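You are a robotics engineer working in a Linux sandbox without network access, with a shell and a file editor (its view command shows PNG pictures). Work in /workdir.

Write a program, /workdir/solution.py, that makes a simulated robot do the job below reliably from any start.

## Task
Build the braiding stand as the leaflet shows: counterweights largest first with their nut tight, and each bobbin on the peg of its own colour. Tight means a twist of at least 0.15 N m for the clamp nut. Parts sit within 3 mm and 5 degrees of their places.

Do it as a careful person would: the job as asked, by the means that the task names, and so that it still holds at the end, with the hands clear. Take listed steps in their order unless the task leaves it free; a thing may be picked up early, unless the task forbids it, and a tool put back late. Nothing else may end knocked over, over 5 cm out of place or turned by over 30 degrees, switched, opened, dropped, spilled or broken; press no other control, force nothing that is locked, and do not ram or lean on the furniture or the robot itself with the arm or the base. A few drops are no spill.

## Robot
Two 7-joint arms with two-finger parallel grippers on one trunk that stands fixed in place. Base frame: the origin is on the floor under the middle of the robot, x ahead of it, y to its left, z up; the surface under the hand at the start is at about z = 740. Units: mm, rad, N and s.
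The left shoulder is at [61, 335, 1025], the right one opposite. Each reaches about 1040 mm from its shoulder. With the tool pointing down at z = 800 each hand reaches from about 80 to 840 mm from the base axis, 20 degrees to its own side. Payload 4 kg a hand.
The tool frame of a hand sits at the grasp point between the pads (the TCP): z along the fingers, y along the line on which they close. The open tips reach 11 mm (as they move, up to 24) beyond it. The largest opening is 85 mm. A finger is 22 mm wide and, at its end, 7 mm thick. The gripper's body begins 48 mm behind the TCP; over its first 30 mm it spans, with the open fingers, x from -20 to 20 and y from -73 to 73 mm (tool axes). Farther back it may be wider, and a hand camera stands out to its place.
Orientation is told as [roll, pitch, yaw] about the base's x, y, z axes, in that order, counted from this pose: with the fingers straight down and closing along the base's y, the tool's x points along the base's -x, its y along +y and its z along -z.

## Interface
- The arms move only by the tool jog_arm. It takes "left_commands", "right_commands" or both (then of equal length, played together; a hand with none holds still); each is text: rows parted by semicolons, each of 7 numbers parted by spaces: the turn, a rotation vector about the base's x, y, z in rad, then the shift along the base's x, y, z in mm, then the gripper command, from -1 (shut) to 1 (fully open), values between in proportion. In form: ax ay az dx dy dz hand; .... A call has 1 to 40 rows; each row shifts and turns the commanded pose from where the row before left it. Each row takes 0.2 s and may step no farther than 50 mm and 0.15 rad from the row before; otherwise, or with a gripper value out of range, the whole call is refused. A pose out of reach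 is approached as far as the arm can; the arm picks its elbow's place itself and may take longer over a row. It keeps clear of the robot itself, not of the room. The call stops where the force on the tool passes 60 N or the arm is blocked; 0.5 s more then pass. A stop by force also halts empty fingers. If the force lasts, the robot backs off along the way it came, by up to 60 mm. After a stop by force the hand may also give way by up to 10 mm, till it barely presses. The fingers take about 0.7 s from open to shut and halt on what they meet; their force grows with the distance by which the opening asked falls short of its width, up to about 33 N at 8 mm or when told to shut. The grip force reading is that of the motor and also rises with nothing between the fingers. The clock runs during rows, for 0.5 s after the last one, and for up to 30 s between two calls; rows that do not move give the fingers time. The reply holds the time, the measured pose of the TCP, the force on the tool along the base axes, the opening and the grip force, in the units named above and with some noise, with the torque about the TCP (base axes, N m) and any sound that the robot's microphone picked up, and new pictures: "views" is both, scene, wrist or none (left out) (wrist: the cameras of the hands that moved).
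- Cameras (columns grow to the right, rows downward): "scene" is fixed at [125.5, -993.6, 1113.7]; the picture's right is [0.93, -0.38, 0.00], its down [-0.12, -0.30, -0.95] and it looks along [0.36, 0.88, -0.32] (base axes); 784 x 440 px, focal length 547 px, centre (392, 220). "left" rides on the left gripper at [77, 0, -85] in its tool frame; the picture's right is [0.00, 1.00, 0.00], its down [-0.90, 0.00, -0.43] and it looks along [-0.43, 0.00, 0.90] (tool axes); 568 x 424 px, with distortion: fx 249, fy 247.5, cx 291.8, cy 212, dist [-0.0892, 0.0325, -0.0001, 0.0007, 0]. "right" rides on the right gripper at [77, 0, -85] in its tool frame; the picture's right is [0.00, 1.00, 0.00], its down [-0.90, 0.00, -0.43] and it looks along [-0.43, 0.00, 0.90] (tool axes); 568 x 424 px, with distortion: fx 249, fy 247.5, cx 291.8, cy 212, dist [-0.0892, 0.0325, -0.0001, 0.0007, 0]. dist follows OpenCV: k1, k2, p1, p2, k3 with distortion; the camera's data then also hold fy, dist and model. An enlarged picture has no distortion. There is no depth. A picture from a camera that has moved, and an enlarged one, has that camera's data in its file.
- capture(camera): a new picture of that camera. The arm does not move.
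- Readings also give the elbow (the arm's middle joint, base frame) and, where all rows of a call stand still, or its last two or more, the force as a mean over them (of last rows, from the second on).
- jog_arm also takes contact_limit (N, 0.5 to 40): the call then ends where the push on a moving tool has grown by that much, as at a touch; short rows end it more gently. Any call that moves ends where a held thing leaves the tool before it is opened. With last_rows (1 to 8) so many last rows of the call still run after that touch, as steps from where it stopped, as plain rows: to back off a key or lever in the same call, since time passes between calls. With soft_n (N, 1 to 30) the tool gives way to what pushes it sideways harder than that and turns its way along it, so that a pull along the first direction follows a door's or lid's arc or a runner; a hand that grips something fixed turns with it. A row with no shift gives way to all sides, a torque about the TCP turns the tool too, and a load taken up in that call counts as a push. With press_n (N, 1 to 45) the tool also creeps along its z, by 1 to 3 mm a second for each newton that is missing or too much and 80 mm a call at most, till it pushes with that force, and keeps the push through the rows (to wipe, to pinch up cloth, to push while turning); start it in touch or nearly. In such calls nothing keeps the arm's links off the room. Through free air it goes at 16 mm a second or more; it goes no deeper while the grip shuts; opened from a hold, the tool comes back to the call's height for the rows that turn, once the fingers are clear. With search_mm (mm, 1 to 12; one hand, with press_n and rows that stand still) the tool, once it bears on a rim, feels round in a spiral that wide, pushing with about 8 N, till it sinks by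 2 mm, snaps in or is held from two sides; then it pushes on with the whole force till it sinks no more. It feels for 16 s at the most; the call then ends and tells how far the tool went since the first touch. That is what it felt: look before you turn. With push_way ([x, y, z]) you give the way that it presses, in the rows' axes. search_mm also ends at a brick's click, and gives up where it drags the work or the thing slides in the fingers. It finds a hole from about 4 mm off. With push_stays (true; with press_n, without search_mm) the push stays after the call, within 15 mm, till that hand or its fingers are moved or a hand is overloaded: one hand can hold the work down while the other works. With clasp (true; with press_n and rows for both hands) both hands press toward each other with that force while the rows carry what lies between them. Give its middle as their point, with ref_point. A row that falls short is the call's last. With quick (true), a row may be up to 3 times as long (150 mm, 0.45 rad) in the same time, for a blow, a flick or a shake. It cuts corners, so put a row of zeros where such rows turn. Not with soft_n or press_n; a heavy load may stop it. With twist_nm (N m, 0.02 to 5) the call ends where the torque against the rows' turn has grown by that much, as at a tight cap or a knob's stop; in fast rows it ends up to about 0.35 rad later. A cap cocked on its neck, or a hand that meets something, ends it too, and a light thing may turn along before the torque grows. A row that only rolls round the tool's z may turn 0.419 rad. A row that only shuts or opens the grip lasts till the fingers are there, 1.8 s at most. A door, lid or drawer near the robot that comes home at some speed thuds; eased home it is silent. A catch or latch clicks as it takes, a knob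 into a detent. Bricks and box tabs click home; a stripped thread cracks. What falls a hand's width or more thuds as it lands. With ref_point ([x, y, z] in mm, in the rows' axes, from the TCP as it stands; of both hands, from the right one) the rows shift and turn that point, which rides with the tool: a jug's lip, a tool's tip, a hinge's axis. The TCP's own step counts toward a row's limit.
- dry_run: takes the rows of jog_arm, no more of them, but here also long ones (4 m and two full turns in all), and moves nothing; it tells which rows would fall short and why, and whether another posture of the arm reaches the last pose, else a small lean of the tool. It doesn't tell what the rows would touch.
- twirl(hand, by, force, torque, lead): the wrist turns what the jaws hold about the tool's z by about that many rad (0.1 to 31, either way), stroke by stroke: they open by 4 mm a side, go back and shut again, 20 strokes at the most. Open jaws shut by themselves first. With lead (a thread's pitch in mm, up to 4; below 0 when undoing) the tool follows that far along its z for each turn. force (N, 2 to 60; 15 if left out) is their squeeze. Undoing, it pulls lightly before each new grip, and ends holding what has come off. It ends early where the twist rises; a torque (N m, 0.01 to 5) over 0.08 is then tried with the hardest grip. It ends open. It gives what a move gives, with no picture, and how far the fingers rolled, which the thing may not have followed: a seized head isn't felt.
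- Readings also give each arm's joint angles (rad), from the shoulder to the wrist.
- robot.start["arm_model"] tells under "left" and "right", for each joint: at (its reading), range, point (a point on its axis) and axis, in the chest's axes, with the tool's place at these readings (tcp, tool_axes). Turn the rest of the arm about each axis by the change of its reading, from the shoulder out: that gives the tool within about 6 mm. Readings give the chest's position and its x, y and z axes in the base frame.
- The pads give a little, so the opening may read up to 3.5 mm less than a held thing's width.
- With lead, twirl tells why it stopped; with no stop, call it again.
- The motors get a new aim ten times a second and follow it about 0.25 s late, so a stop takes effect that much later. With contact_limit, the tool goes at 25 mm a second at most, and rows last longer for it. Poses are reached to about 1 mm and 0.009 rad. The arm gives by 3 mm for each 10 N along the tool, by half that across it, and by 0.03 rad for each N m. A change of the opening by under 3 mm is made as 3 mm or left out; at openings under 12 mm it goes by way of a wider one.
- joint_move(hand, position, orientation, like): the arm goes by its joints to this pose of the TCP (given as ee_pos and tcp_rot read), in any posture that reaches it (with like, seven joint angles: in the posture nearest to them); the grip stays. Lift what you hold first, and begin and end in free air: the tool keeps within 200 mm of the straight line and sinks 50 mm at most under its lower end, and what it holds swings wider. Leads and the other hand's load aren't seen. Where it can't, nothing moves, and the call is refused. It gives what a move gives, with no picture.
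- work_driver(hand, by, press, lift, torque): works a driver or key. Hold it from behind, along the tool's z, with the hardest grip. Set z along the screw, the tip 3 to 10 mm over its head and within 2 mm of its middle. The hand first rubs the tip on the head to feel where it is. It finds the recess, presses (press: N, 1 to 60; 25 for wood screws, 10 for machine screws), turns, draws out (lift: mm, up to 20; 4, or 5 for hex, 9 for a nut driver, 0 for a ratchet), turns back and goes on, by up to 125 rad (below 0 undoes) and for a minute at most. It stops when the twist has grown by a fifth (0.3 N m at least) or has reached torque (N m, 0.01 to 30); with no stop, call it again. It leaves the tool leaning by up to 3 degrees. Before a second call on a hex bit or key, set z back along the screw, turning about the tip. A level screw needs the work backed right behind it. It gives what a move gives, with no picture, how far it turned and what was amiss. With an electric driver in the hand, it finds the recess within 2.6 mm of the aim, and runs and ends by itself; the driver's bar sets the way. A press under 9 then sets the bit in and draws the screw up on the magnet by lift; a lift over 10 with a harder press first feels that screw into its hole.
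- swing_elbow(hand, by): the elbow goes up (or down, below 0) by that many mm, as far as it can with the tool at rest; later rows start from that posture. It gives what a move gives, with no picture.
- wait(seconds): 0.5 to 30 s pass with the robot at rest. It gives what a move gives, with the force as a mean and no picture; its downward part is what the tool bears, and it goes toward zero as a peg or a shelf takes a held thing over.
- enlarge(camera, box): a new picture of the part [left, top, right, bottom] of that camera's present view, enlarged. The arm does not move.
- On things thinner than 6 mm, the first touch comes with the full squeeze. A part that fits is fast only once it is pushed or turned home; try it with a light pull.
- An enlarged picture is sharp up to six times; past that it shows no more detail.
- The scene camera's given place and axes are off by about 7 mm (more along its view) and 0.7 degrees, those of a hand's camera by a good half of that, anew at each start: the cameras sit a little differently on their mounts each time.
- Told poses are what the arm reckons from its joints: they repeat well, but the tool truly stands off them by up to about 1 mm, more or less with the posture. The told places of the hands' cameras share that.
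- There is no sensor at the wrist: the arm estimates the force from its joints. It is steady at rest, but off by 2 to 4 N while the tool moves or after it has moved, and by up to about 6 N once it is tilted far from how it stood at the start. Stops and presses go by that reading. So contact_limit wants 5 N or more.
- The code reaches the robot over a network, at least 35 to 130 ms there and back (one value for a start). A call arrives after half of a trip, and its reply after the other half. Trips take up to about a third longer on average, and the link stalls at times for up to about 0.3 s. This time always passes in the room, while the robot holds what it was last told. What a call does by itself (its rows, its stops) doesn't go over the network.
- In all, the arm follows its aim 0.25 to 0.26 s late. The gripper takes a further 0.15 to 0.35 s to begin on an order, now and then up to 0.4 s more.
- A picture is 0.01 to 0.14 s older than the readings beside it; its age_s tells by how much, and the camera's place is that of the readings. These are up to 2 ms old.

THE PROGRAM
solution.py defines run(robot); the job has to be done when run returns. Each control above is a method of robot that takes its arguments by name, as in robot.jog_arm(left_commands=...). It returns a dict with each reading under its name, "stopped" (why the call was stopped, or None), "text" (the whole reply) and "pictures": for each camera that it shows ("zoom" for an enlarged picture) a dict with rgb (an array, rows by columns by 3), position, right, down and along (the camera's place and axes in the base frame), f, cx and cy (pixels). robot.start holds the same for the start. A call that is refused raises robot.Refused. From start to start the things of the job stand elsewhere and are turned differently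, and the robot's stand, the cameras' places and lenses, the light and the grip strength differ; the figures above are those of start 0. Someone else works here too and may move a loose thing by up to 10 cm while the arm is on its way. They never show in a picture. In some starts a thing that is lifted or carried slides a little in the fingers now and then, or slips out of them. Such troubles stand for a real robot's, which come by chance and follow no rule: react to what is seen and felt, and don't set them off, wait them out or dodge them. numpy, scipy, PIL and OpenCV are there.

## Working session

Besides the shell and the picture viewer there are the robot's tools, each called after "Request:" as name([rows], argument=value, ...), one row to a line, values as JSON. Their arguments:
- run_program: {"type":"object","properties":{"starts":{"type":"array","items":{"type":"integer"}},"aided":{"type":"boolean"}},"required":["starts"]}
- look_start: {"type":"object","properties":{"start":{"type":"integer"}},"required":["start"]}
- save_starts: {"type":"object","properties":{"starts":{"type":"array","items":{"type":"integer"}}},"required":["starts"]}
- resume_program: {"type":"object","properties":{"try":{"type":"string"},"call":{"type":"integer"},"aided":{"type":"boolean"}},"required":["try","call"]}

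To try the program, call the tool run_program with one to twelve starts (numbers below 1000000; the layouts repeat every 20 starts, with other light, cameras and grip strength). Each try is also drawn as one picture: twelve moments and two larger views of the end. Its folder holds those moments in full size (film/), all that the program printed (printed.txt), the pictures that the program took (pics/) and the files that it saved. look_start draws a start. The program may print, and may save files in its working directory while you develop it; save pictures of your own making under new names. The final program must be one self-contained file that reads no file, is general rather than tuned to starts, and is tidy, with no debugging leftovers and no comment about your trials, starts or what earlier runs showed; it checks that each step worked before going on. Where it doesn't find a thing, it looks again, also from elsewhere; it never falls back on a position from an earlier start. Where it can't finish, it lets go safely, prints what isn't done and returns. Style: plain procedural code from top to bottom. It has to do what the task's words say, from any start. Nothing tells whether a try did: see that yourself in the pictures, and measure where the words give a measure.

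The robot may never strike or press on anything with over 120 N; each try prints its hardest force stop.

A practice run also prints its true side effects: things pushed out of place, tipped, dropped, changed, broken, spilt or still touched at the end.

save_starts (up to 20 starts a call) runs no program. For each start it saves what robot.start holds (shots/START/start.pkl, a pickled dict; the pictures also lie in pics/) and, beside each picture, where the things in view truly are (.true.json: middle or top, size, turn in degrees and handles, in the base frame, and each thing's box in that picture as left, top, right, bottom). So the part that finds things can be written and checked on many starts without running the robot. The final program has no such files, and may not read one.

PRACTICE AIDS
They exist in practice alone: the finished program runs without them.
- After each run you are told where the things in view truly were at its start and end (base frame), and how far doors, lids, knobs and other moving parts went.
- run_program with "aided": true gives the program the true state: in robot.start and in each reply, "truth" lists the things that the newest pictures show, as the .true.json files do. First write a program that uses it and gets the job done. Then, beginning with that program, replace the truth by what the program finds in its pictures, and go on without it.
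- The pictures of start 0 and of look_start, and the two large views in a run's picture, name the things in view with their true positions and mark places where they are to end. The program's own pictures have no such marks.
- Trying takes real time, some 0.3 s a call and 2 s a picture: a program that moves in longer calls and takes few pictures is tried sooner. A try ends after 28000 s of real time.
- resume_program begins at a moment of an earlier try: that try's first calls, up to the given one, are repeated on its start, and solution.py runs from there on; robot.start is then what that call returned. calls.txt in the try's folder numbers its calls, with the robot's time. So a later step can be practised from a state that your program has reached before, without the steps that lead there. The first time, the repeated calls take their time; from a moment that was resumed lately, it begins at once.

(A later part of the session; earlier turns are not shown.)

```bash
cd /workdir; cat dev/p1_const.py dev/p2_vision.py
```

```text
"""Builds the braiding stand: weights, nut, legs, rails, bobbins and top, in the leaflet's order."""
import itertools

import cv2
import numpy as np
from scipy.optimize import differential_evolution, least_squares, linear_sum_assignment
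from scipy.spatial.transform import Rotation

# ---------------------------------------------------------------- measures (mm and degrees)
UP = np.array([0.0, 0.0, 1.0])
SIDE = {"left": 1, "right": -1}
OTHER = {"left": "right", "right": "left"}
TOOL_DOWN = np.diag([-1.0, 1.0, -1.0])
CAMERA_AT = np.array([77.0, 0.0, -84.5])
CAMERA_AXES = np.array([[0, 1, 0], [-0.9026, 0, -0.4305], [-0.4305, 0, 0.9026]]).T
WRIST_BACK = 309.5
UPPER_ARM, FOREARM = 420.8, 314.4
SHOULDER = {"left": np.array([61.0, 335.0, 1025.0]), "right": np.array([60.0, -335.0, 1025.0])}
HOME = {"left": np.array([490.0, 500.0, 1085.0, 200.0, 0.0]), "right": np.array([490.0, -500.0, 1085.0, 160.0, 0.0])}
SURVEY_SPOTS = [(440, 330, 0), (600, 330, 15), (420, 60, 5), (520, 520, 20), (600, 100, 20), (440, 500, -10)]
LOOK_HEIGHT, HOVER = 65.0, 14.0
LEAST_TILT, MOST_TILT = -40.0, 62.0
TABLE = 740.0

BASE_RADIUS, BASE_HEIGHT = 125.0, 24.0
PEG_CIRCLE, PEG_HEIGHT, PATCH_RADIUS = 98.0, 26.0, 22.5
ROD_HEIGHT, SOCKET = 47.5, 12.0
LEG_PLACES = [(33.0, 42.0), (33.0, -42.0), (-33.0, 42.0), (-33.0, -42.0)]
TENON, LEG_SHOULDER, RACK_PITCH, RACK_HEIGHT = 14.0, 100.0, 54.0, 19.0
WEIGHTS = ["largest weight", "large weight", "small weight", "smallest weight"]
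RADIUS = {"largest weight": 26.0, "large weight": 22.0, "small weight": 18.0, "smallest weight": 14.0,
          "nut": 13.0, "leg": 10.0, "rail": 13.0, "bobbin": 18.0, "top": 80.0}
HEIGHT = {**dict.fromkeys(WEIGHTS, 9.0), "nut": 16.5, "leg": 180.0, "rail": 14.0, "bobbin": 38.0, "top": 22.0}
FLANGE_HEIGHT = 6.5
# Each part's shape as (radius, height), from its foot round to its top; the rail's is drawn out into a bar.
PROFILE = {**{kind: [(3.3, 0), (RADIUS[kind], 0), (RADIUS[kind], 9), (3.3, 9)] for kind in WEIGHTS},
           "nut": [(3, 0), (7, 0), (7, 6), (12.4, 6), (12.4, 16.5), (3, 16.5)],
           "leg": [(0, 0), (6, 0), (6, 14), (10, 14), (10, 100), (7, 100), (7, 180), (0, 180)],
           "rail": [(0, 0), (13, 0), (13, 14), (0, 14)], "top": [(22, 0), (80, 0), (80, 22), (22, 22)],
           "bobbin": [(4.4, 0), (18, 0), (18, 6.5), (17.3, 6.5), (17.3, 31.5), (18, 31.5), (18, 38), (4.4, 38)]}
MADE_OF = {**dict.fromkeys(WEIGHTS, "brass"), "nut": "black", "rail": "walnut",
           **dict.fromkeys(("leg", "bobbin", "top"), "wood")}
# How far a part can slide down in the fingers and still be held.
SLACK = {**dict.fromkeys(WEIGHTS, 6.0), "nut": 8.0, "leg": 26.0, "rail": 8.0, "bobbin": 22.0, "top": 12.0}

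# Colours as log(red / green), log(blue / green) against the table top; the patches in their order round the base.
PATCHES = {"yellow": (0.11, -0.91), "purple": (0.32, 0.66), "green": (-0.55, -0.48), "pink": (0.39, 0.28),
           "blue": (-0.33, 0.60), "orange": (0.47, -0.48), "red": (0.89, 0.17), "teal": (-0.82, 0.08)}
THREADS = {"yellow": (0.16, -1.27), "purple": (0.43, 0.78), "green": (-0.70, -0.68), "pink": (0.49, 0.30),
           "blue": (-0.55, 0.70), "orange": (0.60, -0.95), "red": (1.22, 0.21), "teal": (-1.17, 0.04)}
FLANGE = (0.12, -0.15)
GRID = 2.0
BOBBIN_ORDER = ["purple", "yellow", "teal", "red", "orange", "blue", "pink", "green"]

LEAFLET_LEAN, LEAFLET_HALF_WIDTH, LEAFLET_LENGTH = 62.0, 210.0, 297.0
LEAFLET_DRAWINGS = [(100, 28, 20), (-101, 38, 27), (151, 110, 13), (50, 110, 13), (-50, 110, 13), (-151, 110, 13),
                    (151, 211, 22), (50, 200, 13), (-50, 192, 12), (-151, 197, 12)]
LEAFLET_BLANKS = [(185, 35, 15), (152, 35, 10), (48, 35, 10), (0, 30, 15), (-48, 30, 10), (-152, 38, 10),
                  (-188, 38, 15), (100, 112, 10), (0, 112, 10), (-100, 112, 10), (195, 112, 7), (-195, 112, 7),
                  (100, 72, 0), (-101, 80, 0), (92, 225, 6), (-108, 228, 8), (-130, 278, 10)]

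# What is known at present: the arms, the things on the table and the parts that are built in.
ARM = {}
WORLD = {}


class Trouble(Exception):
    """A step did not work; the text says what was seen or felt."""


# ---------------------------------------------------------------- geometry
def turn_z(degrees):
    c, s = np.cos(np.radians(degrees)), np.sin(np.radians(degrees))
    return np.array([[c, -s, 0], [s, c, 0], [0, 0, 1]])


def turn_y(degrees):
    c, s = np.cos(np.radians(degrees)), np.sin(np.radians(degrees))
    return np.array([[c, 0, s], [0, 1, 0], [-s, 0, c]])


def tool_axes(yaw, tilt):
    """The tool pointing down, tilted about its closing line, then turned about the vertical."""
    return turn_z(yaw) @ turn_y(tilt) @ TOOL_DOWN


def wrap(degrees, period=360.0):
    return (degrees + period / 2) % period - period / 2


def bearing(vector):
    return np.degrees(np.arctan2(vector[1], vector[0]))


def heading(degrees):
    return turn_z(degrees)[:, 0]


def apart(a, b):
    return float(np.hypot(a[0] - b[0], a[1] - b[1]))


def ramp(values, zero, one):
    return np.clip((values - zero) / (one - zero), 0, 1)


def circle(centre, radius, count, first=0.0, last=360.0):
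    """Points and tangents of a level circle or arc, counter-clockwise from above."""
    a = np.radians(first + (last - first) * (np.arange(count) + 0.5) / count)
    points = np.asarray(centre, float) + radius * np.c_[np.cos(a), np.sin(a), 0 * a]
    return points, np.c_[-np.sin(a), np.cos(a), 0 * a]


def segment(start, end, count):
    share = (np.arange(count)[:, None] + 0.5) / count
    way = np.asarray(end, float) - start
    return start + share * way, np.tile(way / np.linalg.norm(way), (count, 1))


def joined(outlines):
    return np.vstack([o[0] for o in outlines]), np.vstack([o[1] for o in outlines])


def on_base(x, y, z=0.0):
    """A place given in the base's own axes, from the middle of its upper face."""
    return WORLD["base"][:3] + turn_z(WORLD["base"][3]) @ np.array([x, y, z])


def peg_place(colour):
    return PEG_CIRCLE * heading(22.5 + 45 * list(PATCHES).index(colour))[:2]


def tip_reach(gap):
    """How far the finger tips reach beyond the TCP at this opening."""
    return np.sqrt(57.5 ** 2 - (gap / 2 - 5.5) ** 2) - 33.0


def hand_blocks(gap):
    """The hand as blocks in the tool frame, each a pair of level rectangles (x0, x1, y0, y1, z)."""
    h, t = gap / 2, tip_reach(gap)
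    finger = [((-11, 11, h, h + 7.5, t), (-11, 11, h, h + 7.5, t - 38)),
              ((-8, 8, h + 7, h + 12, t - 6), (-10, 10, h + 7, h + 16, t - 40)),
              ((-14, 14, h + 2, h + 31, t - 44), (-14, 14, 30, 68, -88)),
              ((-20, 20, h + 1, h + 15, t - 44), (-20, 20, 7, 20, -80))]
    mirrored = [tuple((x0, x1, -y1, -y0, z) for x0, x1, y0, y1, z in block) for block in finger]
    return finger + mirrored + [((-18, 18, -28, 28, -66), (-22, 22, -36, 36, -97))]


def block_points(block, spacing):
    near, far = np.array(block, float)
    points = []
    for share in np.linspace(0, 1, 2 + int(abs(far[4] - near[4]) / spacing)):
        x0, x1, y0, y1, z = near + share * (far - near)
        xs = np.linspace(x0, x1, 2 + int((x1 - x0) / spacing))
        ys = np.linspace(y0, y1, 2 + int((y1 - y0) / spacing))
        points += [(x, y, z) for x in xs for y in ys if share == 0 or x in (x0, x1) or y in (y0, y1)]
    return np.array(points)


def hand_points(gap, spacing):
    """Points on the outside of the fingers, the gripper's body, its camera and the wrist."""
    camera = ((36, 102, -14, 14, -82), (36, 102, -14, 14, -122))
    housing = ((30, 72, -46, 46, -147), (30, 72, -46, 46, -185))
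    box = ((-55, -33, -15, 15, -83), (-55, -33, -15, 15, -124))
    rings = [circle(z * UP, 38 if z > -142 else 41, int(270 / spacing))[0] for z in np.arange(-97, -250, -spacing)]
    return np.vstack([block_points(block, spacing) for block in hand_blocks(gap) + [camera, housing, box]] + rings)


def part_points(kind):
    """Points on the outside of a part, from its foot."""
    levels = np.linspace(0, HEIGHT[kind], 2 + int(HEIGHT[kind] / 20))
    if kind == "rail":
        return np.array([(x, y, z) for x in np.linspace(-47, 47, 6) for y in (-13, 13) for z in levels])
    return np.vstack([circle(z * UP, RADIUS[kind], 8 + int(RADIUS[kind] / 3))[0] for z in levels])




def facets(kind):
    """Small facets that cover a part: their places, from the part's middle, and their outward normals times area."""
    unit = circle(0 * UP, 1.01, 16, -11.25, 348.75)[0]
    if kind == "rail":
        unit = unit / abs(unit).max(1, keepdims=True) * [47 / 13, 1, 0]
    corners = np.array(PROFILE[kind], float) - [0, HEIGHT[kind] / 2]
    spacing = max(RADIUS[kind], HEIGHT[kind]) / 30 + 2
    profile = np.vstack([np.linspace(a, b, 2 + int(np.linalg.norm(b - a) / spacing))[:-1]
                         for a, b in zip(corners, corners[1:])] + [corners[-1]])
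    mesh = profile[:, :1, None] * unit + profile[:, 1:, None] * UP
    beside = np.roll(mesh, -1, 1)
    places = (mesh[1:] + mesh[:-1] + beside[1:] + beside[:-1]) / 4
    return places.reshape(-1, 3), np.cross(beside[1:] - mesh[:-1], mesh[1:] - beside[:-1]).reshape(-1, 3) / 2


def depth_below(kind, leans):
    """How far the lowest point of a leaning part lies below its middle."""
    radii, heights = (np.array(PROFILE[kind], float) * [47 / 13 if kind == "rail" else 1, 1]).T
    leans = np.radians(leans)[..., None]
    return (radii * abs(np.sin(leans)) - (heights - HEIGHT[kind] / 2) * np.cos(leans)).max(-1)
# ---------------------------------------------------------------- pictures
def measured_tool(reply, hand):
    turned = Rotation.from_euler("xyz", reply[hand + "_tcp_rot"]).as_matrix()
    return np.array(reply[hand + "_ee_pos"], float), turned @ TOOL_DOWN


def mounted(view, mount):
    """The view with its camera at this offset (mm and mrad) from the nominal mount."""
    position, axes = view["tool"]
    turned = Rotation.from_rotvec(np.asarray(mount[3:]) / 1000).as_matrix()
    return {**view, "origin": position + axes @ (CAMERA_AT + mount[:3]), "axes": axes @ turned @ CAMERA_AXES}


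def project(view, points):
    local = (np.asarray(points, float) - view["origin"]) @ view["axes"]
    depth = np.maximum(local[..., 2], 1.0)
    x, y = np.clip(local[..., 0] / depth, -3, 3), np.clip(local[..., 1] / depth, -3, 3)
    k1, k2, p1, p2, k3 = view["dist"]
    r2 = x * x + y * y
    scale = 1 + r2 * (k1 + r2 * (k2 + r2 * k3))
    u = x * scale + 2 * p1 * x * y + p2 * (r2 + 2 * x * x)
    v = y * scale + p1 * (r2 + 2 * y * y) + 2 * p2 * x * y
    return np.stack([view["cx"] - 0.5 + view["f"] * u, view["cy"] - 0.5 + view["fy"] * v], -1)


def sample(image, pixels, how=cv2.INTER_LINEAR):
    pixels = np.asarray(pixels, np.float32)
    grid = pixels.reshape(-1, pixels.shape[-2], 2)
    return cv2.remap(image, grid[..., 0], grid[..., 1], how).reshape(pixels.shape[:-1] + image.shape[2:])


def hide(view, points, margin=2):
    """Marks the part of the picture that the hull of these points covers."""
    hull = cv2.convexHull(np.round(project(view, points)).clip(-5000, 5000).astype(np.int32))
    cv2.fillConvexPoly(view["free"], hull, 0.0)
    cv2.polylines(view["free"], [hull], True, 0.0, 2 * margin + 1)


def copy_of(view):
    """A copy of a view in which more may be hidden."""
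    return {**view, "free": view["free"].copy(), "shares": {}}


def make_view(reply, hand, picture):
    """A hand camera's picture with its geometry and the part of it that the fingers leave free."""
    view = {"hand": hand, "reply": reply, "tool": measured_tool(reply, hand), "f": picture["f"], "cx": picture["cx"],
            "fy": picture.get("fy", picture["f"]), "cy": picture["cy"], "dist": picture.get("dist", [0.0] * 5),
            "image": cv2.GaussianBlur(np.asarray(picture["rgb"], np.float32), (0, 0), 0.7)}
    view = {**mounted(view, ARM[hand]["mount"]), "shares": {}}
    view["free"] = np.zeros(view["image"].shape[:2], np.float32)
    view["free"][3:-3, 3:-3] = 1
    position, axes = view["tool"]
    for block in hand_blocks(reply[hand + "_finger_gap"]):
        hide(view, position + block_points(block, 25) @ axes.T, 3 if ARM[hand]["calibrated"] else 14)
    return view


def tint(view):
    """Per pixel: log red over green, log blue over green and log green, all against the table top."""
    if "tint" not in view:
        logs = np.log(view["image"] + 8)
        tints = np.dstack([logs[..., 0] - logs[..., 1], logs[..., 2] - logs[..., 1], logs[..., 1]])
        seen = tints[::3, ::3][view["free"][::3, ::3] > 0]
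        pale = seen[(abs(seen[:, 0] - 0.04) < 0.13) & (seen[:, 1] > -0.24) & (seen[:, 1] < 0) & (seen[:, 2] > 4.6)]
        arm = ARM[view["hand"]]
        if len(pale) > 0.12 * len(seen) or "white" not in arm:
            pale = pale if len(pale) > 50 else seen
            arm["white"] = np.median(pale[pale[:, 2] >= np.percentile(pale[:, 2], 45)], 0)
        view["tint"] = (tints - arm["white"]).astype(np.float32)
    return view["tint"]


def thread_shares(tints):
    """How much each of these tints looks like each of the threads."""
    tints, pure = tints[..., :2] - np.float32(FLANGE), np.float32(list(THREADS.values())) - np.float32(FLANGE)
    strength = np.clip(tints @ pure.T / (pure ** 2).sum(1), 0, 1.1)
    misses = np.linalg.norm(tints[..., None, :] - strength[..., None] * pure, axis=-1)
    return (misses == misses.min(-1, keepdims=True)) * ramp(misses, 0.25, 0.1) * ramp(strength, 0.25, 0.75)


def material(view, name):
    """How much each pixel looks like this material, from 0 to 1."""
    if name not in view["shares"]:
        r, b, v = np.moveaxis(tint(view), 2, 0)
        if name == "table":
            share = ramp(abs(r), 0.10, 0.06) * ramp(b, -0.14, -0.08) * ramp(b, 0.07, 0.04) * ramp(v, -0.75, -0.55)
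        elif name == "wood":
            share = (ramp(r, 0.03, 0.09) * ramp(r, 0.34, 0.27) * ramp(b, -0.05, -0.11) * ramp(b, -0.55, -0.42)
                     * ramp(v, -0.95, -0.7))
        elif name == "brass":
            glare = ramp(b, -0.05, -0.14) * ramp(r, 0.07, 0.03) * ramp(v, -0.1, 0.0)
            share = np.maximum(ramp(b + 0.3 * r, -0.24, -0.36) * ramp(r, 0.38, 0.3) * ramp(r, -0.2, -0.1), glare)
        elif name == "walnut":
            share = (ramp(r, 0.07, 0.14) * ramp(r, 0.5, 0.4) * ramp(b, -0.32, -0.22) * ramp(b, 0.12, 0.04)
                     * ramp(v, -0.4, -0.55))
        elif name == "slate":
            share = ramp(r, 0.05, 0.0) * ramp(r, -0.25, -0.15) * ramp(b - r, 0.04, 0.09) * ramp(v, -0.2, -0.35)
        elif name == "black":
            share = ramp(v, -0.6, -0.85) * ramp(abs(r), 0.16, 0.1) * ramp(abs(b - 0.06), 0.26, 0.18)
        elif name in PATCHES:
            share = ramp(np.hypot(r - PATCHES[name][0], b - PATCHES[name][1]), 0.33, 0.2)
        else:
            share = thread_shares(tint(view))[..., list(THREADS).index(name.removesuffix(" thread"))]
        view["shares"][name] = (share * view["free"]).astype(np.float32)
    return view["shares"][name]


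def share_at(view, name, points):
    """The share of the material among those of the points that are in sight, and how many of them are."""
< truncated lines 308-501 >
...ilter2D(light, -1, (k / k.sum()).astype(np.float32)) for k in (ring(0, 2.9), ring(7, 15))]
    score = plan_share(view, "wood", h, ring(7, 15), 0.9) * ramp(face - hole, 0.1, 0.7)
    score *= (1 - plan_share(view, "wood", h, ring(22, 30))) * ramp(plan_share(view, "table", h, ring(22, 34)), 0, 0.3)
    return found + [{"kind": "bobbin", "at": at, "score": s} for at, s in peaks(view, score, 0.4, 30)]


def patch(x_from, x_to, y_from, y_to, z, spacing):
    """Points that fill a level rectangle."""
    return np.array([(x, y, z) for x in np.linspace(x_from, x_to, 2 + int((x_to - x_from) / spacing))
                     for y in np.linspace(y_from, y_to, 2 + int((y_to - y_from) / spacing))])


def placed_at(poses, points):
    """Points given in a thing's own axes, for each of its poses (x, y, yaw) on the table."""
    poses = np.asarray(poses, float)[..., None, :]
    c, s = np.cos(np.radians(poses[..., 2])), np.sin(np.radians(poses[..., 2]))
    x, y = poses[..., 0] + c * points[:, 0] - s * points[:, 1], poses[..., 1] + s * points[:, 0] + c * points[:, 1]
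    return np.stack([x, y, np.broadcast_to(WORLD["table"] + points[:, 2], x.shape)], -1)


def best_pose(merit, guess, stages):
    """The pose with the highest merit on ever finer lattices round the guess, and that merit."""
    for reach, step in stages:
        axes = [centre + np.arange(-r, r + 0.01, s) for centre, r, s in zip(guess, reach, step)]
        poses = np.stack(np.meshgrid(*axes), -1).reshape(-1, len(guess))
        merits = merit(poses)
        guess = poses[merits.argmax()]
    return guess, float(merits.max())


def rail_merit(view, poses):
    def share(name, *rectangles):
        points = np.vstack([patch(*rectangle, 11, 9) for rectangle in rectangles])
        value, seen = share_at(view, name, placed_at(poses, points))
        return value * ramp(seen, 0.3, 0.7)

    sides = [share("table", (-40, 40, y, y + 5)) for y in (-26, 21)]
    ends = [share("table", (x, x + 5, -10, 10)) for x in (-59, 54)]
    body = share("walnut", (-20, 20, -10, 10), (-45, 45, -11, -10), (-45, 45, 10, 11))
    return body * np.sqrt(sides[0] * sides[1]) * (0.5 + 0.25 * (ends[0] + ends[1]))


def slot_points(slot):
    return np.array([(RACK_PITCH * (slot - 1.5), 0, z) for z in range(30, 185, 15)])


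def rack_merit(view, poses):
    def share(name, points):
        value, seen = share_at(view, name, placed_at(poses, points))
        return value * ramp(seen, 0.2, 0.6)

    rims = np.vstack([patch(-102, 102, y, y + 6, RACK_HEIGHT, 14) for y in (-22, 16)])
    sides = [share("table", patch(-100, 100, y, y + 4, 8, 20)) for y in (-44, 40)]
    legs = np.sort([share("wood", slot_points(slot)) for slot in range(4)], axis=0)
    count = max(1, sum(job["kind"] == "leg" for job in WORLD["jobs"]))
    return np.sqrt(share("slate", rims) * np.sqrt(sides[0] * sides[1])) * legs[-count:].mean(0)


def find_bars(view):
    found = []
    for kind, name, height, radius, merit, reach in (("rail", "walnut", 11, 11, rail_merit, 24),
                                                     ("rack", "slate", RACK_HEIGHT, 22, rack_merit, 84)):
        score = plan_share(view, name, height, ring(0, radius))
        score *= ramp(plan_share(view, "table", height, ring(2 * radius, 3 * radius)), 0.2, 0.55)
        for at, _ in peaks(view, score, 0.4, 2 * reach + 20, 6):
            starts = [[*(at + along * heading(yaw) + across * heading(yaw + 90))[:2], yaw] for yaw in range(0, 180, 6)
                      for along in np.linspace(-reach, reach, 15) for across in (-radius / 3, 0, radius / 3)]
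            pose, s = best_pose(lambda poses: merit(view, poses), starts[merit(view, starts).argmax()],
                                [([8, 8, 6], [2, 2, 2])])
            if s > 0.45:
                found.append({"kind": kind, "at": np.array([*pose[:2], WORLD["table"]]), "yaw": pose[2], "score": s})
    return found


def find_parts(view):
    """The loose parts that a wide picture shows on the table, best first."""
    view, found = with_grid(view), []
    for part in sorted(find_round_parts(view) + find_bars(view), key=lambda part: -part["score"]):
        if apart(part["at"], WORLD["base"]) > BASE_RADIUS + 5 and all(apart(part["at"], o["at"]) > 22 for o in found):
            found.append({"yaw": 0.0, "lean": 0.0, **part})
    for rack in [part for part in found if part["kind"] == "rack"][:1]:
        for slot in range(4):
            points = placed_at([*rack["at"][:2], rack["yaw"]], slot_points(slot))
            wood, seen = share_at(view, "wood", points)
            if wood > 0.55 and seen > 0.5:
                foot = np.array([*points[0, :2], WORLD["table"] + RACK_HEIGHT - TENON])
                found.append({"kind": "leg", "at": foot, "yaw": 0.0, "lean": 0.0, "score": rack["score"]})
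    return found


# ---------------------------------------------------------------- measuring things closely
def barrel(eye, radius, low, high, count):
    """The two sides of an upright cylinder as the eye sees them, and the near part of its lower rim."""
    toward, half = bearing(eye), np.degrees(np.arccos(min(radius / np.hypot(*eye[:2]), 0.98)))
    feet = [radius * heading(toward + side * half) for side in (-1, 1)]
    sides = [segment(foot + low * UP, foot + high * UP, count) for foot in feet]
    return sides + [circle(low * UP, radius, int(radius), toward - half, toward + half)]


def part_outline(kind, eye):
    """The edges of a part that an eye above it sees, all in the part's own axes."""
    r, h, away = RADIUS[kind], HEIGHT[kind], bearing(eye) + 180
    if kind == "leg":
        return joined([circle((h - 2) * UP, 7, 12, away - 90, away + 90), circle(h * UP, 5, 10, away + 90, away + 270),
                       circle(LEG_SHOULDER * UP, r, 14, away + 70, away + 290)]
                      + barrel(eye, 6.8, LEG_SHOULDER, h - 2, 16)[:2] + barrel(eye, 9.7, TENON, LEG_SHOULDER, 16))
    if kind == "rail":
        corners = np.array([(47, r, h), (-47, r, h), (-47, -r, h), (47, -r, h)])
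        sides = [segment(corners[k - 1], corners[k], 24 if k % 2 else 8) for k in range(4)]
        return joined(sides + [circle([x, 0, h], 7.75, 20) for x in (-33, 33)])
    if kind == "top":
        dots = [circle([*place, h + 0.4], 3.9, 18) for place in LEG_PLACES]
        return joined([circle(20.7 * UP, 77.8, 48), circle(15.2 * UP, 21.9, 30)] + dots)
    if kind == "bobbin":
        return joined([circle((h - 1.3) * UP, r, 40), circle(h * UP, 4.4, 20)] + barrel(eye, r, 1, 4, 1))
    if kind == "nut":
        a = np.radians(np.arange(0, 360, 5.0))
        rim = (11.9 + 0.6 * np.cos(12 * a))[:, None] * np.c_[np.cos(a), np.sin(a), 0 * a] + h * UP
        return joined([(rim, np.roll(rim, -1, 0) - np.roll(rim, 1, 0)), circle(h * UP, 3.1, 16)])
    return joined([circle(h * UP, r - 0.45, 48), circle(h * UP, 3.3, 16)] + barrel(eye, r - 0.2, 0.3, h, 1))


def edge_strength(view, points, tangents):
    """For each of many outlines, how strong the picture's edges along it are."""
    if "slopes" not in view:
        soft = cv2.GaussianBlur(view["image"], (0, 0), 0.8)
        view["slopes"] = [cv2.Sobel(soft, -1, *order, scale=1 / 8) for order in ((1, 0), (0, 1))]
    pixels = project(view, points)
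    along = project(view, points + 0.05 * tangents) - pixels
    along /= np.maximum(np.linalg.norm(along, axis=-1, keepdims=True), 1e-9)
    slope = sample(view["slopes"][1], pixels) * along[..., :1] - sample(view["slopes"][0], pixels) * along[..., 1:]
    free = sample(view["free"], pixels)
    return (np.tanh(np.linalg.norm(slope, axis=-1) / 12) * free).sum(-1) / (free.sum(-1) + 0.2 * free.shape[-1])


def fit_part(view, kind, foot, axes, stages, spread, pivot=0.0):
    """Where a part stands in a picture, near a guess: its foot, its axes and the share of its outline on edges.

    It is sought by a shift (mm) and a turn (degrees) about its point at the pivot's height; both count along the
    level axes of the hand: ahead, along the closing line, and up."""
    frame = turn_z(bearing(view["tool"][1][:, 1]) - 90)

    def pose(numbers):
        turned = Rotation.from_rotvec(np.radians(numbers[..., 3:]) @ frame.T).as_matrix() @ axes
        return foot + pivot * (axes[:, 2] - turned[..., 2]) + numbers[..., :3] @ frame.T, turned

    def outline(numbers, view):
        place, turned = pose(numbers)
        points, tangents = part_outline(kind, (view["origin"] - place) @ turned)
        return place + points @ turned.T, tangents @ turned.T

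    def merit(trials):
        places, turns = pose(trials)
        eye = (view["origin"] - foot) @ axes
        points, tangents = [local @ turns.transpose(0, 2, 1) for local in part_outline(kind, eye)]
        nearness = 1 - 0.006 * np.linalg.norm(trials[:, :3], axis=1)
        return edge_strength(view, places[:, None] + points, tangents) * nearness

    start = best_pose(merit, np.zeros(6), stages)[0]
    numbers, on_edge, in_sight = fit_outline([view], outline, start, spread, (3, 2, 2))
    return *pose(numbers), on_edge * ramp(in_sight, 0.1, 0.3)


def hide_part(view, kind, foot, axes, margin=2):
    hide(view, foot + part_points(kind) @ axes.T, margin)


def refit_base(view, held=None, spans=(6, 4, 2.5)):
    """Takes the base's pose anew from a picture; tells whether its patches and holes are near where they were."""
    view = copy_of(view)
    for part in WORLD["built"]:
        hide_part(view, part["kind"], on_base(*part["seat"]), turn_z(WORLD["base"][3]))
    if held is not None:
        hide_part(view, *held)
    pose, on_edge, in_sight = fit_outline([view], lambda pose, _: base_outline(pose), WORLD["base"], [4, 4, 0.3, 2],
                                          spans)
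    if on_edge > 0.6 and in_sight > 0.08:
        WORLD["base"] = pose
    return on_edge > 0.6 or in_sight <= 0.08


# ---------------------------------------------------------------- parts that have slid or fallen
def telling_material(job):
    return job["label"] + " thread" if job["kind"] == "bobbin" else MADE_OF[job["kind"]]


def unexplained(view, job, things):
    """A copy of the view without what could be taken for the job's part: these things, and some of the base."""
    view, name = with_grid(view), telling_material(job)
    for thing in things:
        if thing["kind"] != "rack":
            hide_part(view, thing["kind"], thing["at"], axes_of(thing))
    for colour in PATCHES:
        foot = on_base(*peg_place(colour))
        hide(view, np.vstack([circle(foot + z * UP, 4, 8)[0] for z in (0, PEG_HEIGHT)]))
    alike = copy_of(view)
    if name == "walnut":
        hide(alike, np.vstack([circle(on_base(0, 0, z), BASE_RADIUS, 40)[0] for z in (0, -BASE_HEIGHT)]))
    elif name == "black":
        for place in LEG_PLACES:
            hide(alike, circle(on_base(*place), 7, 12)[0])
    elif job["kind"] == "bobbin":
        hide(alike, circle(on_base(*peg_place(job["label"])), PATCH_RADIUS, 24)[0])
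    body, telling = material(view, MADE_OF[job["kind"]]), material(alike, name)
    doubt = material(view, name) - telling
    view["shares"][name] = telling
    view["evidence"] = np.dstack([2 * body - view["free"], 2 * telling + doubt - view["free"], view["free"] - doubt])
    return view


def stray_places(view, job):
    """Where an unexplained view shows patches of the part's material on the table or the base, the largest first."""
    radius = min(RADIUS[job["kind"]], HEIGHT[job["kind"]], 14)
    score = plan_share(view, telling_material(job), 15, ring(0, 0.55 * radius))
    reach = RADIUS[job["kind"]] + 12
    grounded = plan_share(view, "table", 15, ring(reach, reach + 30), 0.3) > 0.3
    grounded |= np.linalg.norm(view["grid"] - WORLD["base"][:2], axis=2) < BASE_RADIUS + 20
    solid = cv2.dilate(np.uint8((score > 0.6) & grounded), np.ones((5, 5), np.uint8))
    count, blobs = cv2.connectedComponents(solid)
    cells = sorted((view["grid"][blobs == k] for k in range(1, count)), key=len, reverse=True)
    least = {"leg": 150, "top": 500}.get(job["kind"], 45)
    return [np.array([*blob.mean(0), WORLD["table"] + 15]) for blob in cells[:3] if len(blob) > least]


def overlap(views, kind, middles, axes):
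    """For each pose of a part: how much of the unexplained views speaks for it, less what speaks against it, and how
    much of them it covers."""
    points, areas = facets(kind)
    channel = (abs(points[:, 2]) < HEIGHT[kind] / 2 - FLANGE_HEIGHT) | (kind != "bobbin")
    places, normals = middles[:, None] + points @ axes.transpose(0, 2, 1), areas @ axes.transpose(0, 2, 1)
    merit, covered = 0.0, 0.0
    for view in views:
        rays = view["origin"] - places
        sizes = np.maximum((normals * rays).sum(-1), 0) / np.linalg.norm(rays, axis=-1) ** 3
        evidence = sample(view["evidence"], project(view, places))
        merit = merit + (sizes * np.where(channel, evidence[..., 1], evidence[..., 0])).sum(1)
        covered = covered + (sizes * evidence[..., 2]).sum(1)
    return merit, covered


def match_shape(views, kind, poses_of, low, high):
    """The numbers within these bounds whose pose covers the part best in the views, and how well (up to 1)."""
    trials = np.random.default_rng(0).uniform(low, high, (8, 500, len(low)))
    merits, covered = np.hstack([overlap(views, kind, *poses_of(batch)) for batch in trials])
    likely = trials.reshape(-1, len(low))[np.argsort(-merits - 0.7 * covered)[:70]]
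    best = differential_evolution(lambda numbers: -overlap(views, kind, *poses_of(numbers.T))[0], list(zip(low, high)),
                                  init=likely, maxiter=70, tol=0, polish=False, seed=0, vectorized=True,
                                  updating="deferred").x
    merit, covered = overlap(views, kind, *poses_of(best[None]))
    return best, merit[0] / (covered[0] + 0.001)


def fit_fallen(views, kind, near):
    """The part as a loose thing, from unexplained views of a place near which it lies or leans."""
    def poses_of(numbers):
        heights = WORLD["table"] + 70 * numbers[:, 2] ** 2 + depth_below(kind, numbers[:, 4])
        return np.c_[numbers[:, :2], heights], Rotation.from_euler("ZY", numbers[:, 3:], degrees=True).as_matrix()

    reach, most_lean = {"leg": (70, 140), "nut": (25, 180), "bobbin": (30, 100)}.get(kind, (40, 55))
    numbers, score = match_shape(views, kind, poses_of, [*(near[:2] - reach), 0, -200, 0],
                                 [*(near[:2] + reach), 1, 200, most_lean])
    (middle,), _ = poses_of(numbers[None])
    yaw, lean = numbers[3], numbers[4] * (numbers[4] > 7)
    if kind == "bobbin" and lean > 80 and heading(yaw) @ middle > 0:
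        yaw, lean = yaw + 180, 180 - lean
    foot = middle - HEIGHT[kind] / 2 * turn_z(yaw) @ turn_y(lean)[:, 2]
    for level in (WORLD["table"], WORLD["base"][2]):
        foot[2] = level if not lean and abs(foot[2] - level) < 4 else foot[2]
    return {"kind": kind, "at": foot, "yaw": yaw, "lean": lean, "score": score}
```

```bash
cd /workdir; sed -n 105,310p dev/p2_vision.py
```

```text
    return view["shares"][name]


def share_at(view, name, points):
    """The share of the material among those of the points that are in sight, and how many of them are."""
    pixels = project(view, points)
    seen = sample(view["free"], pixels).sum(-1)
    return sample(material(view, name), pixels).sum(-1) / np.maximum(seen, 1), seen / pixels.shape[-2]


def edges_near(view, outline, span):
    """Looks across an outline for the nearest strong edge: its pixels, the normals, and which are usable."""
    points, tangents = outline
    pixels = project(view, points)
    along = project(view, points + 0.05 * tangents) - pixels
    along /= np.maximum(np.linalg.norm(along, axis=1), 1e-9)[:, None]
    normals = np.c_[-along[:, 1], along[:, 0]]
    steps = np.arange(-span - 1, span + 1.01, 0.5)
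    lines = pixels[:, None] + steps[None, :, None] * normals[:, None]
    colours = sample(view["image"], lines, cv2.INTER_CUBIC)
    slope = np.linalg.norm(colours[:, 2:] - colours[:, :-2], axis=2)
    before, here, after = slope[:, :-2], slope[:, 1:-1], slope[:, 2:]
    merit = here * ((here >= before) & (here >= after)) * (1 - 0.5 * (steps[2:-2] / span) ** 2)
    rows, best = np.arange(len(points)), merit.argmax(1)
    a, b, c = before[rows, best], here[rows, best], after[rows, best]
    found = pixels + (steps[best + 2] + 0.25 * (a - c) / np.minimum(a - 2 * b + c, -1e-3))[:, None] * normals
    in_sight = sample(view["free"], pixels) > 0.99
    return found, normals, in_sight & (merit[rows, best] > 4) & (sample(view["free"], found) > 0.99), in_sight


def fit_outline(views, outline, guess, spread, spans, placed=None):
    """Fits the numbers of outline(numbers, view) to the edges in the views, held loosely to the guess.

    Returns the numbers, the share of the outline in sight that lies on an edge, and the share in sight."""
    guess, spread = np.array(guess, float), np.array(spread, float)
    placed = placed or (lambda numbers, view: view)
    numbers = guess.copy()

    def misses(trial):
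        return np.concatenate([((project(placed(trial, view), outline(trial, view)[0]) - found) * normals).sum(1)[ok]
                               for view, (found, normals, ok, _) in zip(views, seen)])

    def costs(trial):
        scaled = misses(trial) / max(0.4, span / 5)
        return np.r_[np.sign(scaled) * np.sqrt(np.log1p(scaled ** 2)), 3 * (trial - guess) / spread]

    for span in spans:
        seen = [edges_near(placed(numbers, view), outline(numbers, view), span) for view in views]
        numbers = least_squares(costs, numbers, x_scale=np.minimum(spread, 1), max_nfev=25).x
    in_sight = np.concatenate([s[3] for s in seen])
    on_edge = (abs(misses(numbers)) < max(0.9, spans[-1] / 3)).sum()
    return numbers, on_edge / max(in_sight.sum(), 1), in_sight.mean()


# ---------------------------------------------------------------- finding things
def with_grid(view):
    """A copy of the view with a level grid over the part of the table that it shows, and the leaflet hidden."""
    view = copy_of(view)
    if WORLD["leaflet"] is not None:
        corners = [(s * LEAFLET_HALF_WIDTH, v) for s in (-1, 1) for v in np.linspace(0, LEAFLET_LENGTH, 12)]
        points = leaflet_points(WORLD["leaflet"], corners)
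        points = points[(points - view["origin"]) @ view["axes"][:, 2] > 30]
        if len(points) > 2:
            hide(view, points, 0)
    view["grid"] = np.stack(np.meshgrid(np.arange(120, 1000, 20.0), np.arange(-820, 900, 20.0), indexing="ij"), -1)
    shown = view["grid"][sample(view["free"], grid_pixels(view, 20)) > 0]
    shown = shown if len(shown) else view["origin"][None, :2]
    spans = [np.arange(low - 50, high + 50, GRID) for low, high in zip(shown.min(0), shown.max(0))]
    view["grid"] = np.stack(np.meshgrid(*spans, indexing="ij"), -1)
    return view


def grid_pixels(view, height):
    cells = np.dstack([view["grid"], np.full(view["grid"].shape[:2], WORLD["table"] + height)])
    pixels, rays = project(view, cells).astype(np.float32), cells - view["origin"]
    pixels[np.linalg.norm(rays, axis=2) > np.minimum(-2.0 * rays[..., 2], 750)] = -10
    return pixels


def plan_pixels(view, height):
    """Where the cells of the grid, at this height over the table, lie in the picture."""
    if ("plan", height) not in view:
        view["plan", height] = grid_pixels(view, height)
    return view["plan", height]


def plan_share(view, name, height, stencil, least_seen=0.6):
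    """At each cell: the share of a material under a stencil laid there."""
    pixels, stencil = plan_pixels(view, height), stencil.astype(np.float32) / stencil.sum()
    seen = cv2.filter2D(sample(view["free"], pixels), -1, stencil, borderType=cv2.BORDER_CONSTANT)
    share = cv2.filter2D(sample(material(view, name), pixels), -1, stencil, borderType=cv2.BORDER_CONSTANT)
    return np.clip(share / np.maximum(seen, least_seen), 0, 1)


def ring(inner, outer):
    steps = GRID * np.arange(-int(outer / GRID), int(outer / GRID) + 1)
    radius = np.hypot(steps[:, None], steps[None, :])
    return (radius >= inner) & (radius <= outer)


def peaks(view, score, least, spacing, most=12):
    score, found = score.copy(), []
    while len(found) < most and score.max() > least:
        i, j = np.unravel_index(score.argmax(), score.shape)
        found.append((np.array([*view["grid"][i, j], WORLD["table"]]), float(score[i, j])))
        cv2.circle(score, (int(j), int(i)), int(spacing / GRID), 0.0, -1)
    return found


def base_outline(pose, colours=tuple(PATCHES), holes=tuple(LEG_PLACES)):
    parts = [circle([*peg_place(colour), 0.3], PATCH_RADIUS, 36) for colour in colours]
    points, tangents = joined(parts + [circle([*place, 0.0], 6.0, 16) for place in holes])
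    axes = turn_z(pose[3])
    return pose[:3] + points @ axes.T, tangents @ axes.T


def find_base(views):
    """The base's pose from its ring of coloured patches, or None."""
    deck, spots = WORLD["table"] + BASE_HEIGHT, []
    for view in map(with_grid, views):
        for colour in PATCHES:
            score = plan_share(view, colour, BASE_HEIGHT, ring(0, 21), 0.8)
            spots += [(colour, place[:2]) for place, _ in peaks(view, score, 0.3, 40, 3)]
    best, best_count = None, 2
    for colour, place in spots:
        for yaw in np.arange(0, 360, 3.0):
            axes = turn_z(yaw)[:2, :2]
            middle = place - axes @ peg_place(colour)
            misses = [(c, apart(middle + axes @ peg_place(c), p)) for c, p in spots]
            count = sum(max([1 - miss / 30 for c, miss in misses if c == name and miss < 20], default=0)
                        for name in PATCHES)
            if count > best_count:
                best, best_count = np.array([*middle, deck, wrap(yaw)]), count
    return best


def leaflet_points(pose, places):
    """Places on the leaflet (across, up the sheet) for poses (x, y, yaw) of the middle of its lower edge."""
    pose, places, lean = np.asarray(pose, float)[..., None, :], np.asarray(places, float), np.radians(LEAFLET_LEAN)
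    back, across, yaw = places[:, 1] * np.cos(lean), places[:, 0], np.radians(pose[..., 2])
    x = pose[..., 0] + back * np.cos(yaw) - across * np.sin(yaw)
    y = pose[..., 1] + back * np.sin(yaw) + across * np.cos(yaw)
    return np.stack([x, y, np.broadcast_to(WORLD["table"] + 3 + places[:, 1] * np.sin(lean), x.shape)], -1)


def find_leaflet(views):
    """The leaflet's pose from the pattern of its drawings and blanks, or None."""
    def spots(discs):
        return [(u + r * du, v + r * dv) for u, v, r in discs for du, dv in ((1, 0), (-1, 0), (0, 1), (0, -1))]

    def scores(poses):
        sums = np.zeros((2, 2, len(poses)))
        for view in views:
            r, b, v = np.moveaxis(tint(view), 2, 0)
            paper = ramp(v, -0.6, -0.4) * ramp(abs(r), 0.1, 0.05) * ramp(b, -0.05, 0.0) * view["free"]
            ink = ramp(r, 0.04, 0.1) * ramp(v, -0.1, -0.3) * view["free"]
            for row, (image, discs) in enumerate(((ink, LEAFLET_DRAWINGS), (paper, LEAFLET_BLANKS))):
                pixels = project(view, leaflet_points(poses, spots(discs)))
                sums[row] += [sample(image.astype(np.float32), pixels).sum(1), sample(view["free"], pixels).sum(1)]
        return np.prod(sums[:, 0] / (sums[:, 1] + 12), axis=0)

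    pose, score = best_pose(scores, [WORLD["base"][0] + 230, WORLD["base"][1], 0],
                            [([130, 240, 36], [10, 15, 6]), ([12, 15, 6], [3, 3, 1.5])])
    return pose if score > 0.25 else None


def thread_votes(view, foot):
    """How much of each thread colour shows on the side of a bobbin that stands here."""
    toward = bearing(view["origin"] - foot)
    side = np.vstack([circle(foot + z * UP, 16.5, 9, toward - 50, toward + 50)[0] for z in range(7, 30, 3)])
    rays = view["origin"] - side
    at_flange = side + rays * ((foot[2] + 33 - side[:, 2]) / rays[:, 2])[:, None]
    side = side[np.linalg.norm(at_flange[:, :2] - foot[:2], axis=1) > 18.5]
    if len(side) == 0:
        return dict.fromkeys(THREADS, 0.0)
    pixels = project(view, side)
    votes = thread_shares(sample(tint(view), pixels)) * sample(view["free"], pixels)[:, None]
    return dict(zip(THREADS, votes.sum(0)))


def find_round_parts(view):
    found = []
    for kind in WEIGHTS:
        r, h = RADIUS[kind], HEIGHT[kind] - 2
        score = plan_share(view, "brass", h, ring(r - 7, r - 1)) * plan_share(view, "brass", h, ring(5, r))
        score *= (1 - plan_share(view, "brass", h, ring(r + 2, r + 6))) ** 2
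        score *= ramp(plan_share(view, "table", h, ring(r + 5, r + 13)), 0.15, 0.6)
        found += [{"kind": kind, "at": at, "score": s} for at, s in peaks(view, score, 0.4, 40, 4)]
    h = HEIGHT["nut"] - 3
    score = plan_share(view, "black", h, ring(0, 11)) * (1 - plan_share(view, "black", h, ring(18, 26))) ** 2
    score *= ramp(plan_share(view, "table", h, ring(19, 28)), 0.3, 0.75)
    found += [{"kind": "nut", "at": at, "score": s} for at, s in peaks(view, score, 0.5, 40, 2)]
    h = HEIGHT["top"]
    score = plan_share(view, "wood", h, ring(26, 72)) * (1 - plan_share(view, "wood", h, ring(87, 100)))
    score *= (1 - 0.7 * plan_share(view, "wood", h, ring(0, 16))) * (1 - plan_share(view, "walnut", h, ring(26, 72)))
    found += [{"kind": "top", "at": at, "score": s} for at, s in peaks(view, score, 0.55, 100, 1)]
    h = HEIGHT["bobbin"]
    light = sample(tint(view)[..., 2].copy(), plan_pixels(view, h))
    hole, face = [cv2.filter2D(light, -1, (k / k.sum()).astype(np.float32)) for k in (ring(0, 2.9), ring(7, 15))]
    score = plan_share(view, "wood", h, ring(7, 15), 0.9) * ramp(face - hole, 0.1, 0.7)
    score *= (1 - plan_share(view, "wood", h, ring(22, 30))) * ramp(plan_share(view, "table", h, ring(22, 34)), 0, 0.3)
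    return found + [{"kind": "bobbin", "at": at, "score": s} for at, s in peaks(view, score, 0.4, 30)]


def patch(x_from, x_to, y_from, y_to, z, spacing):
    """Points that fill a level rectangle."""
```

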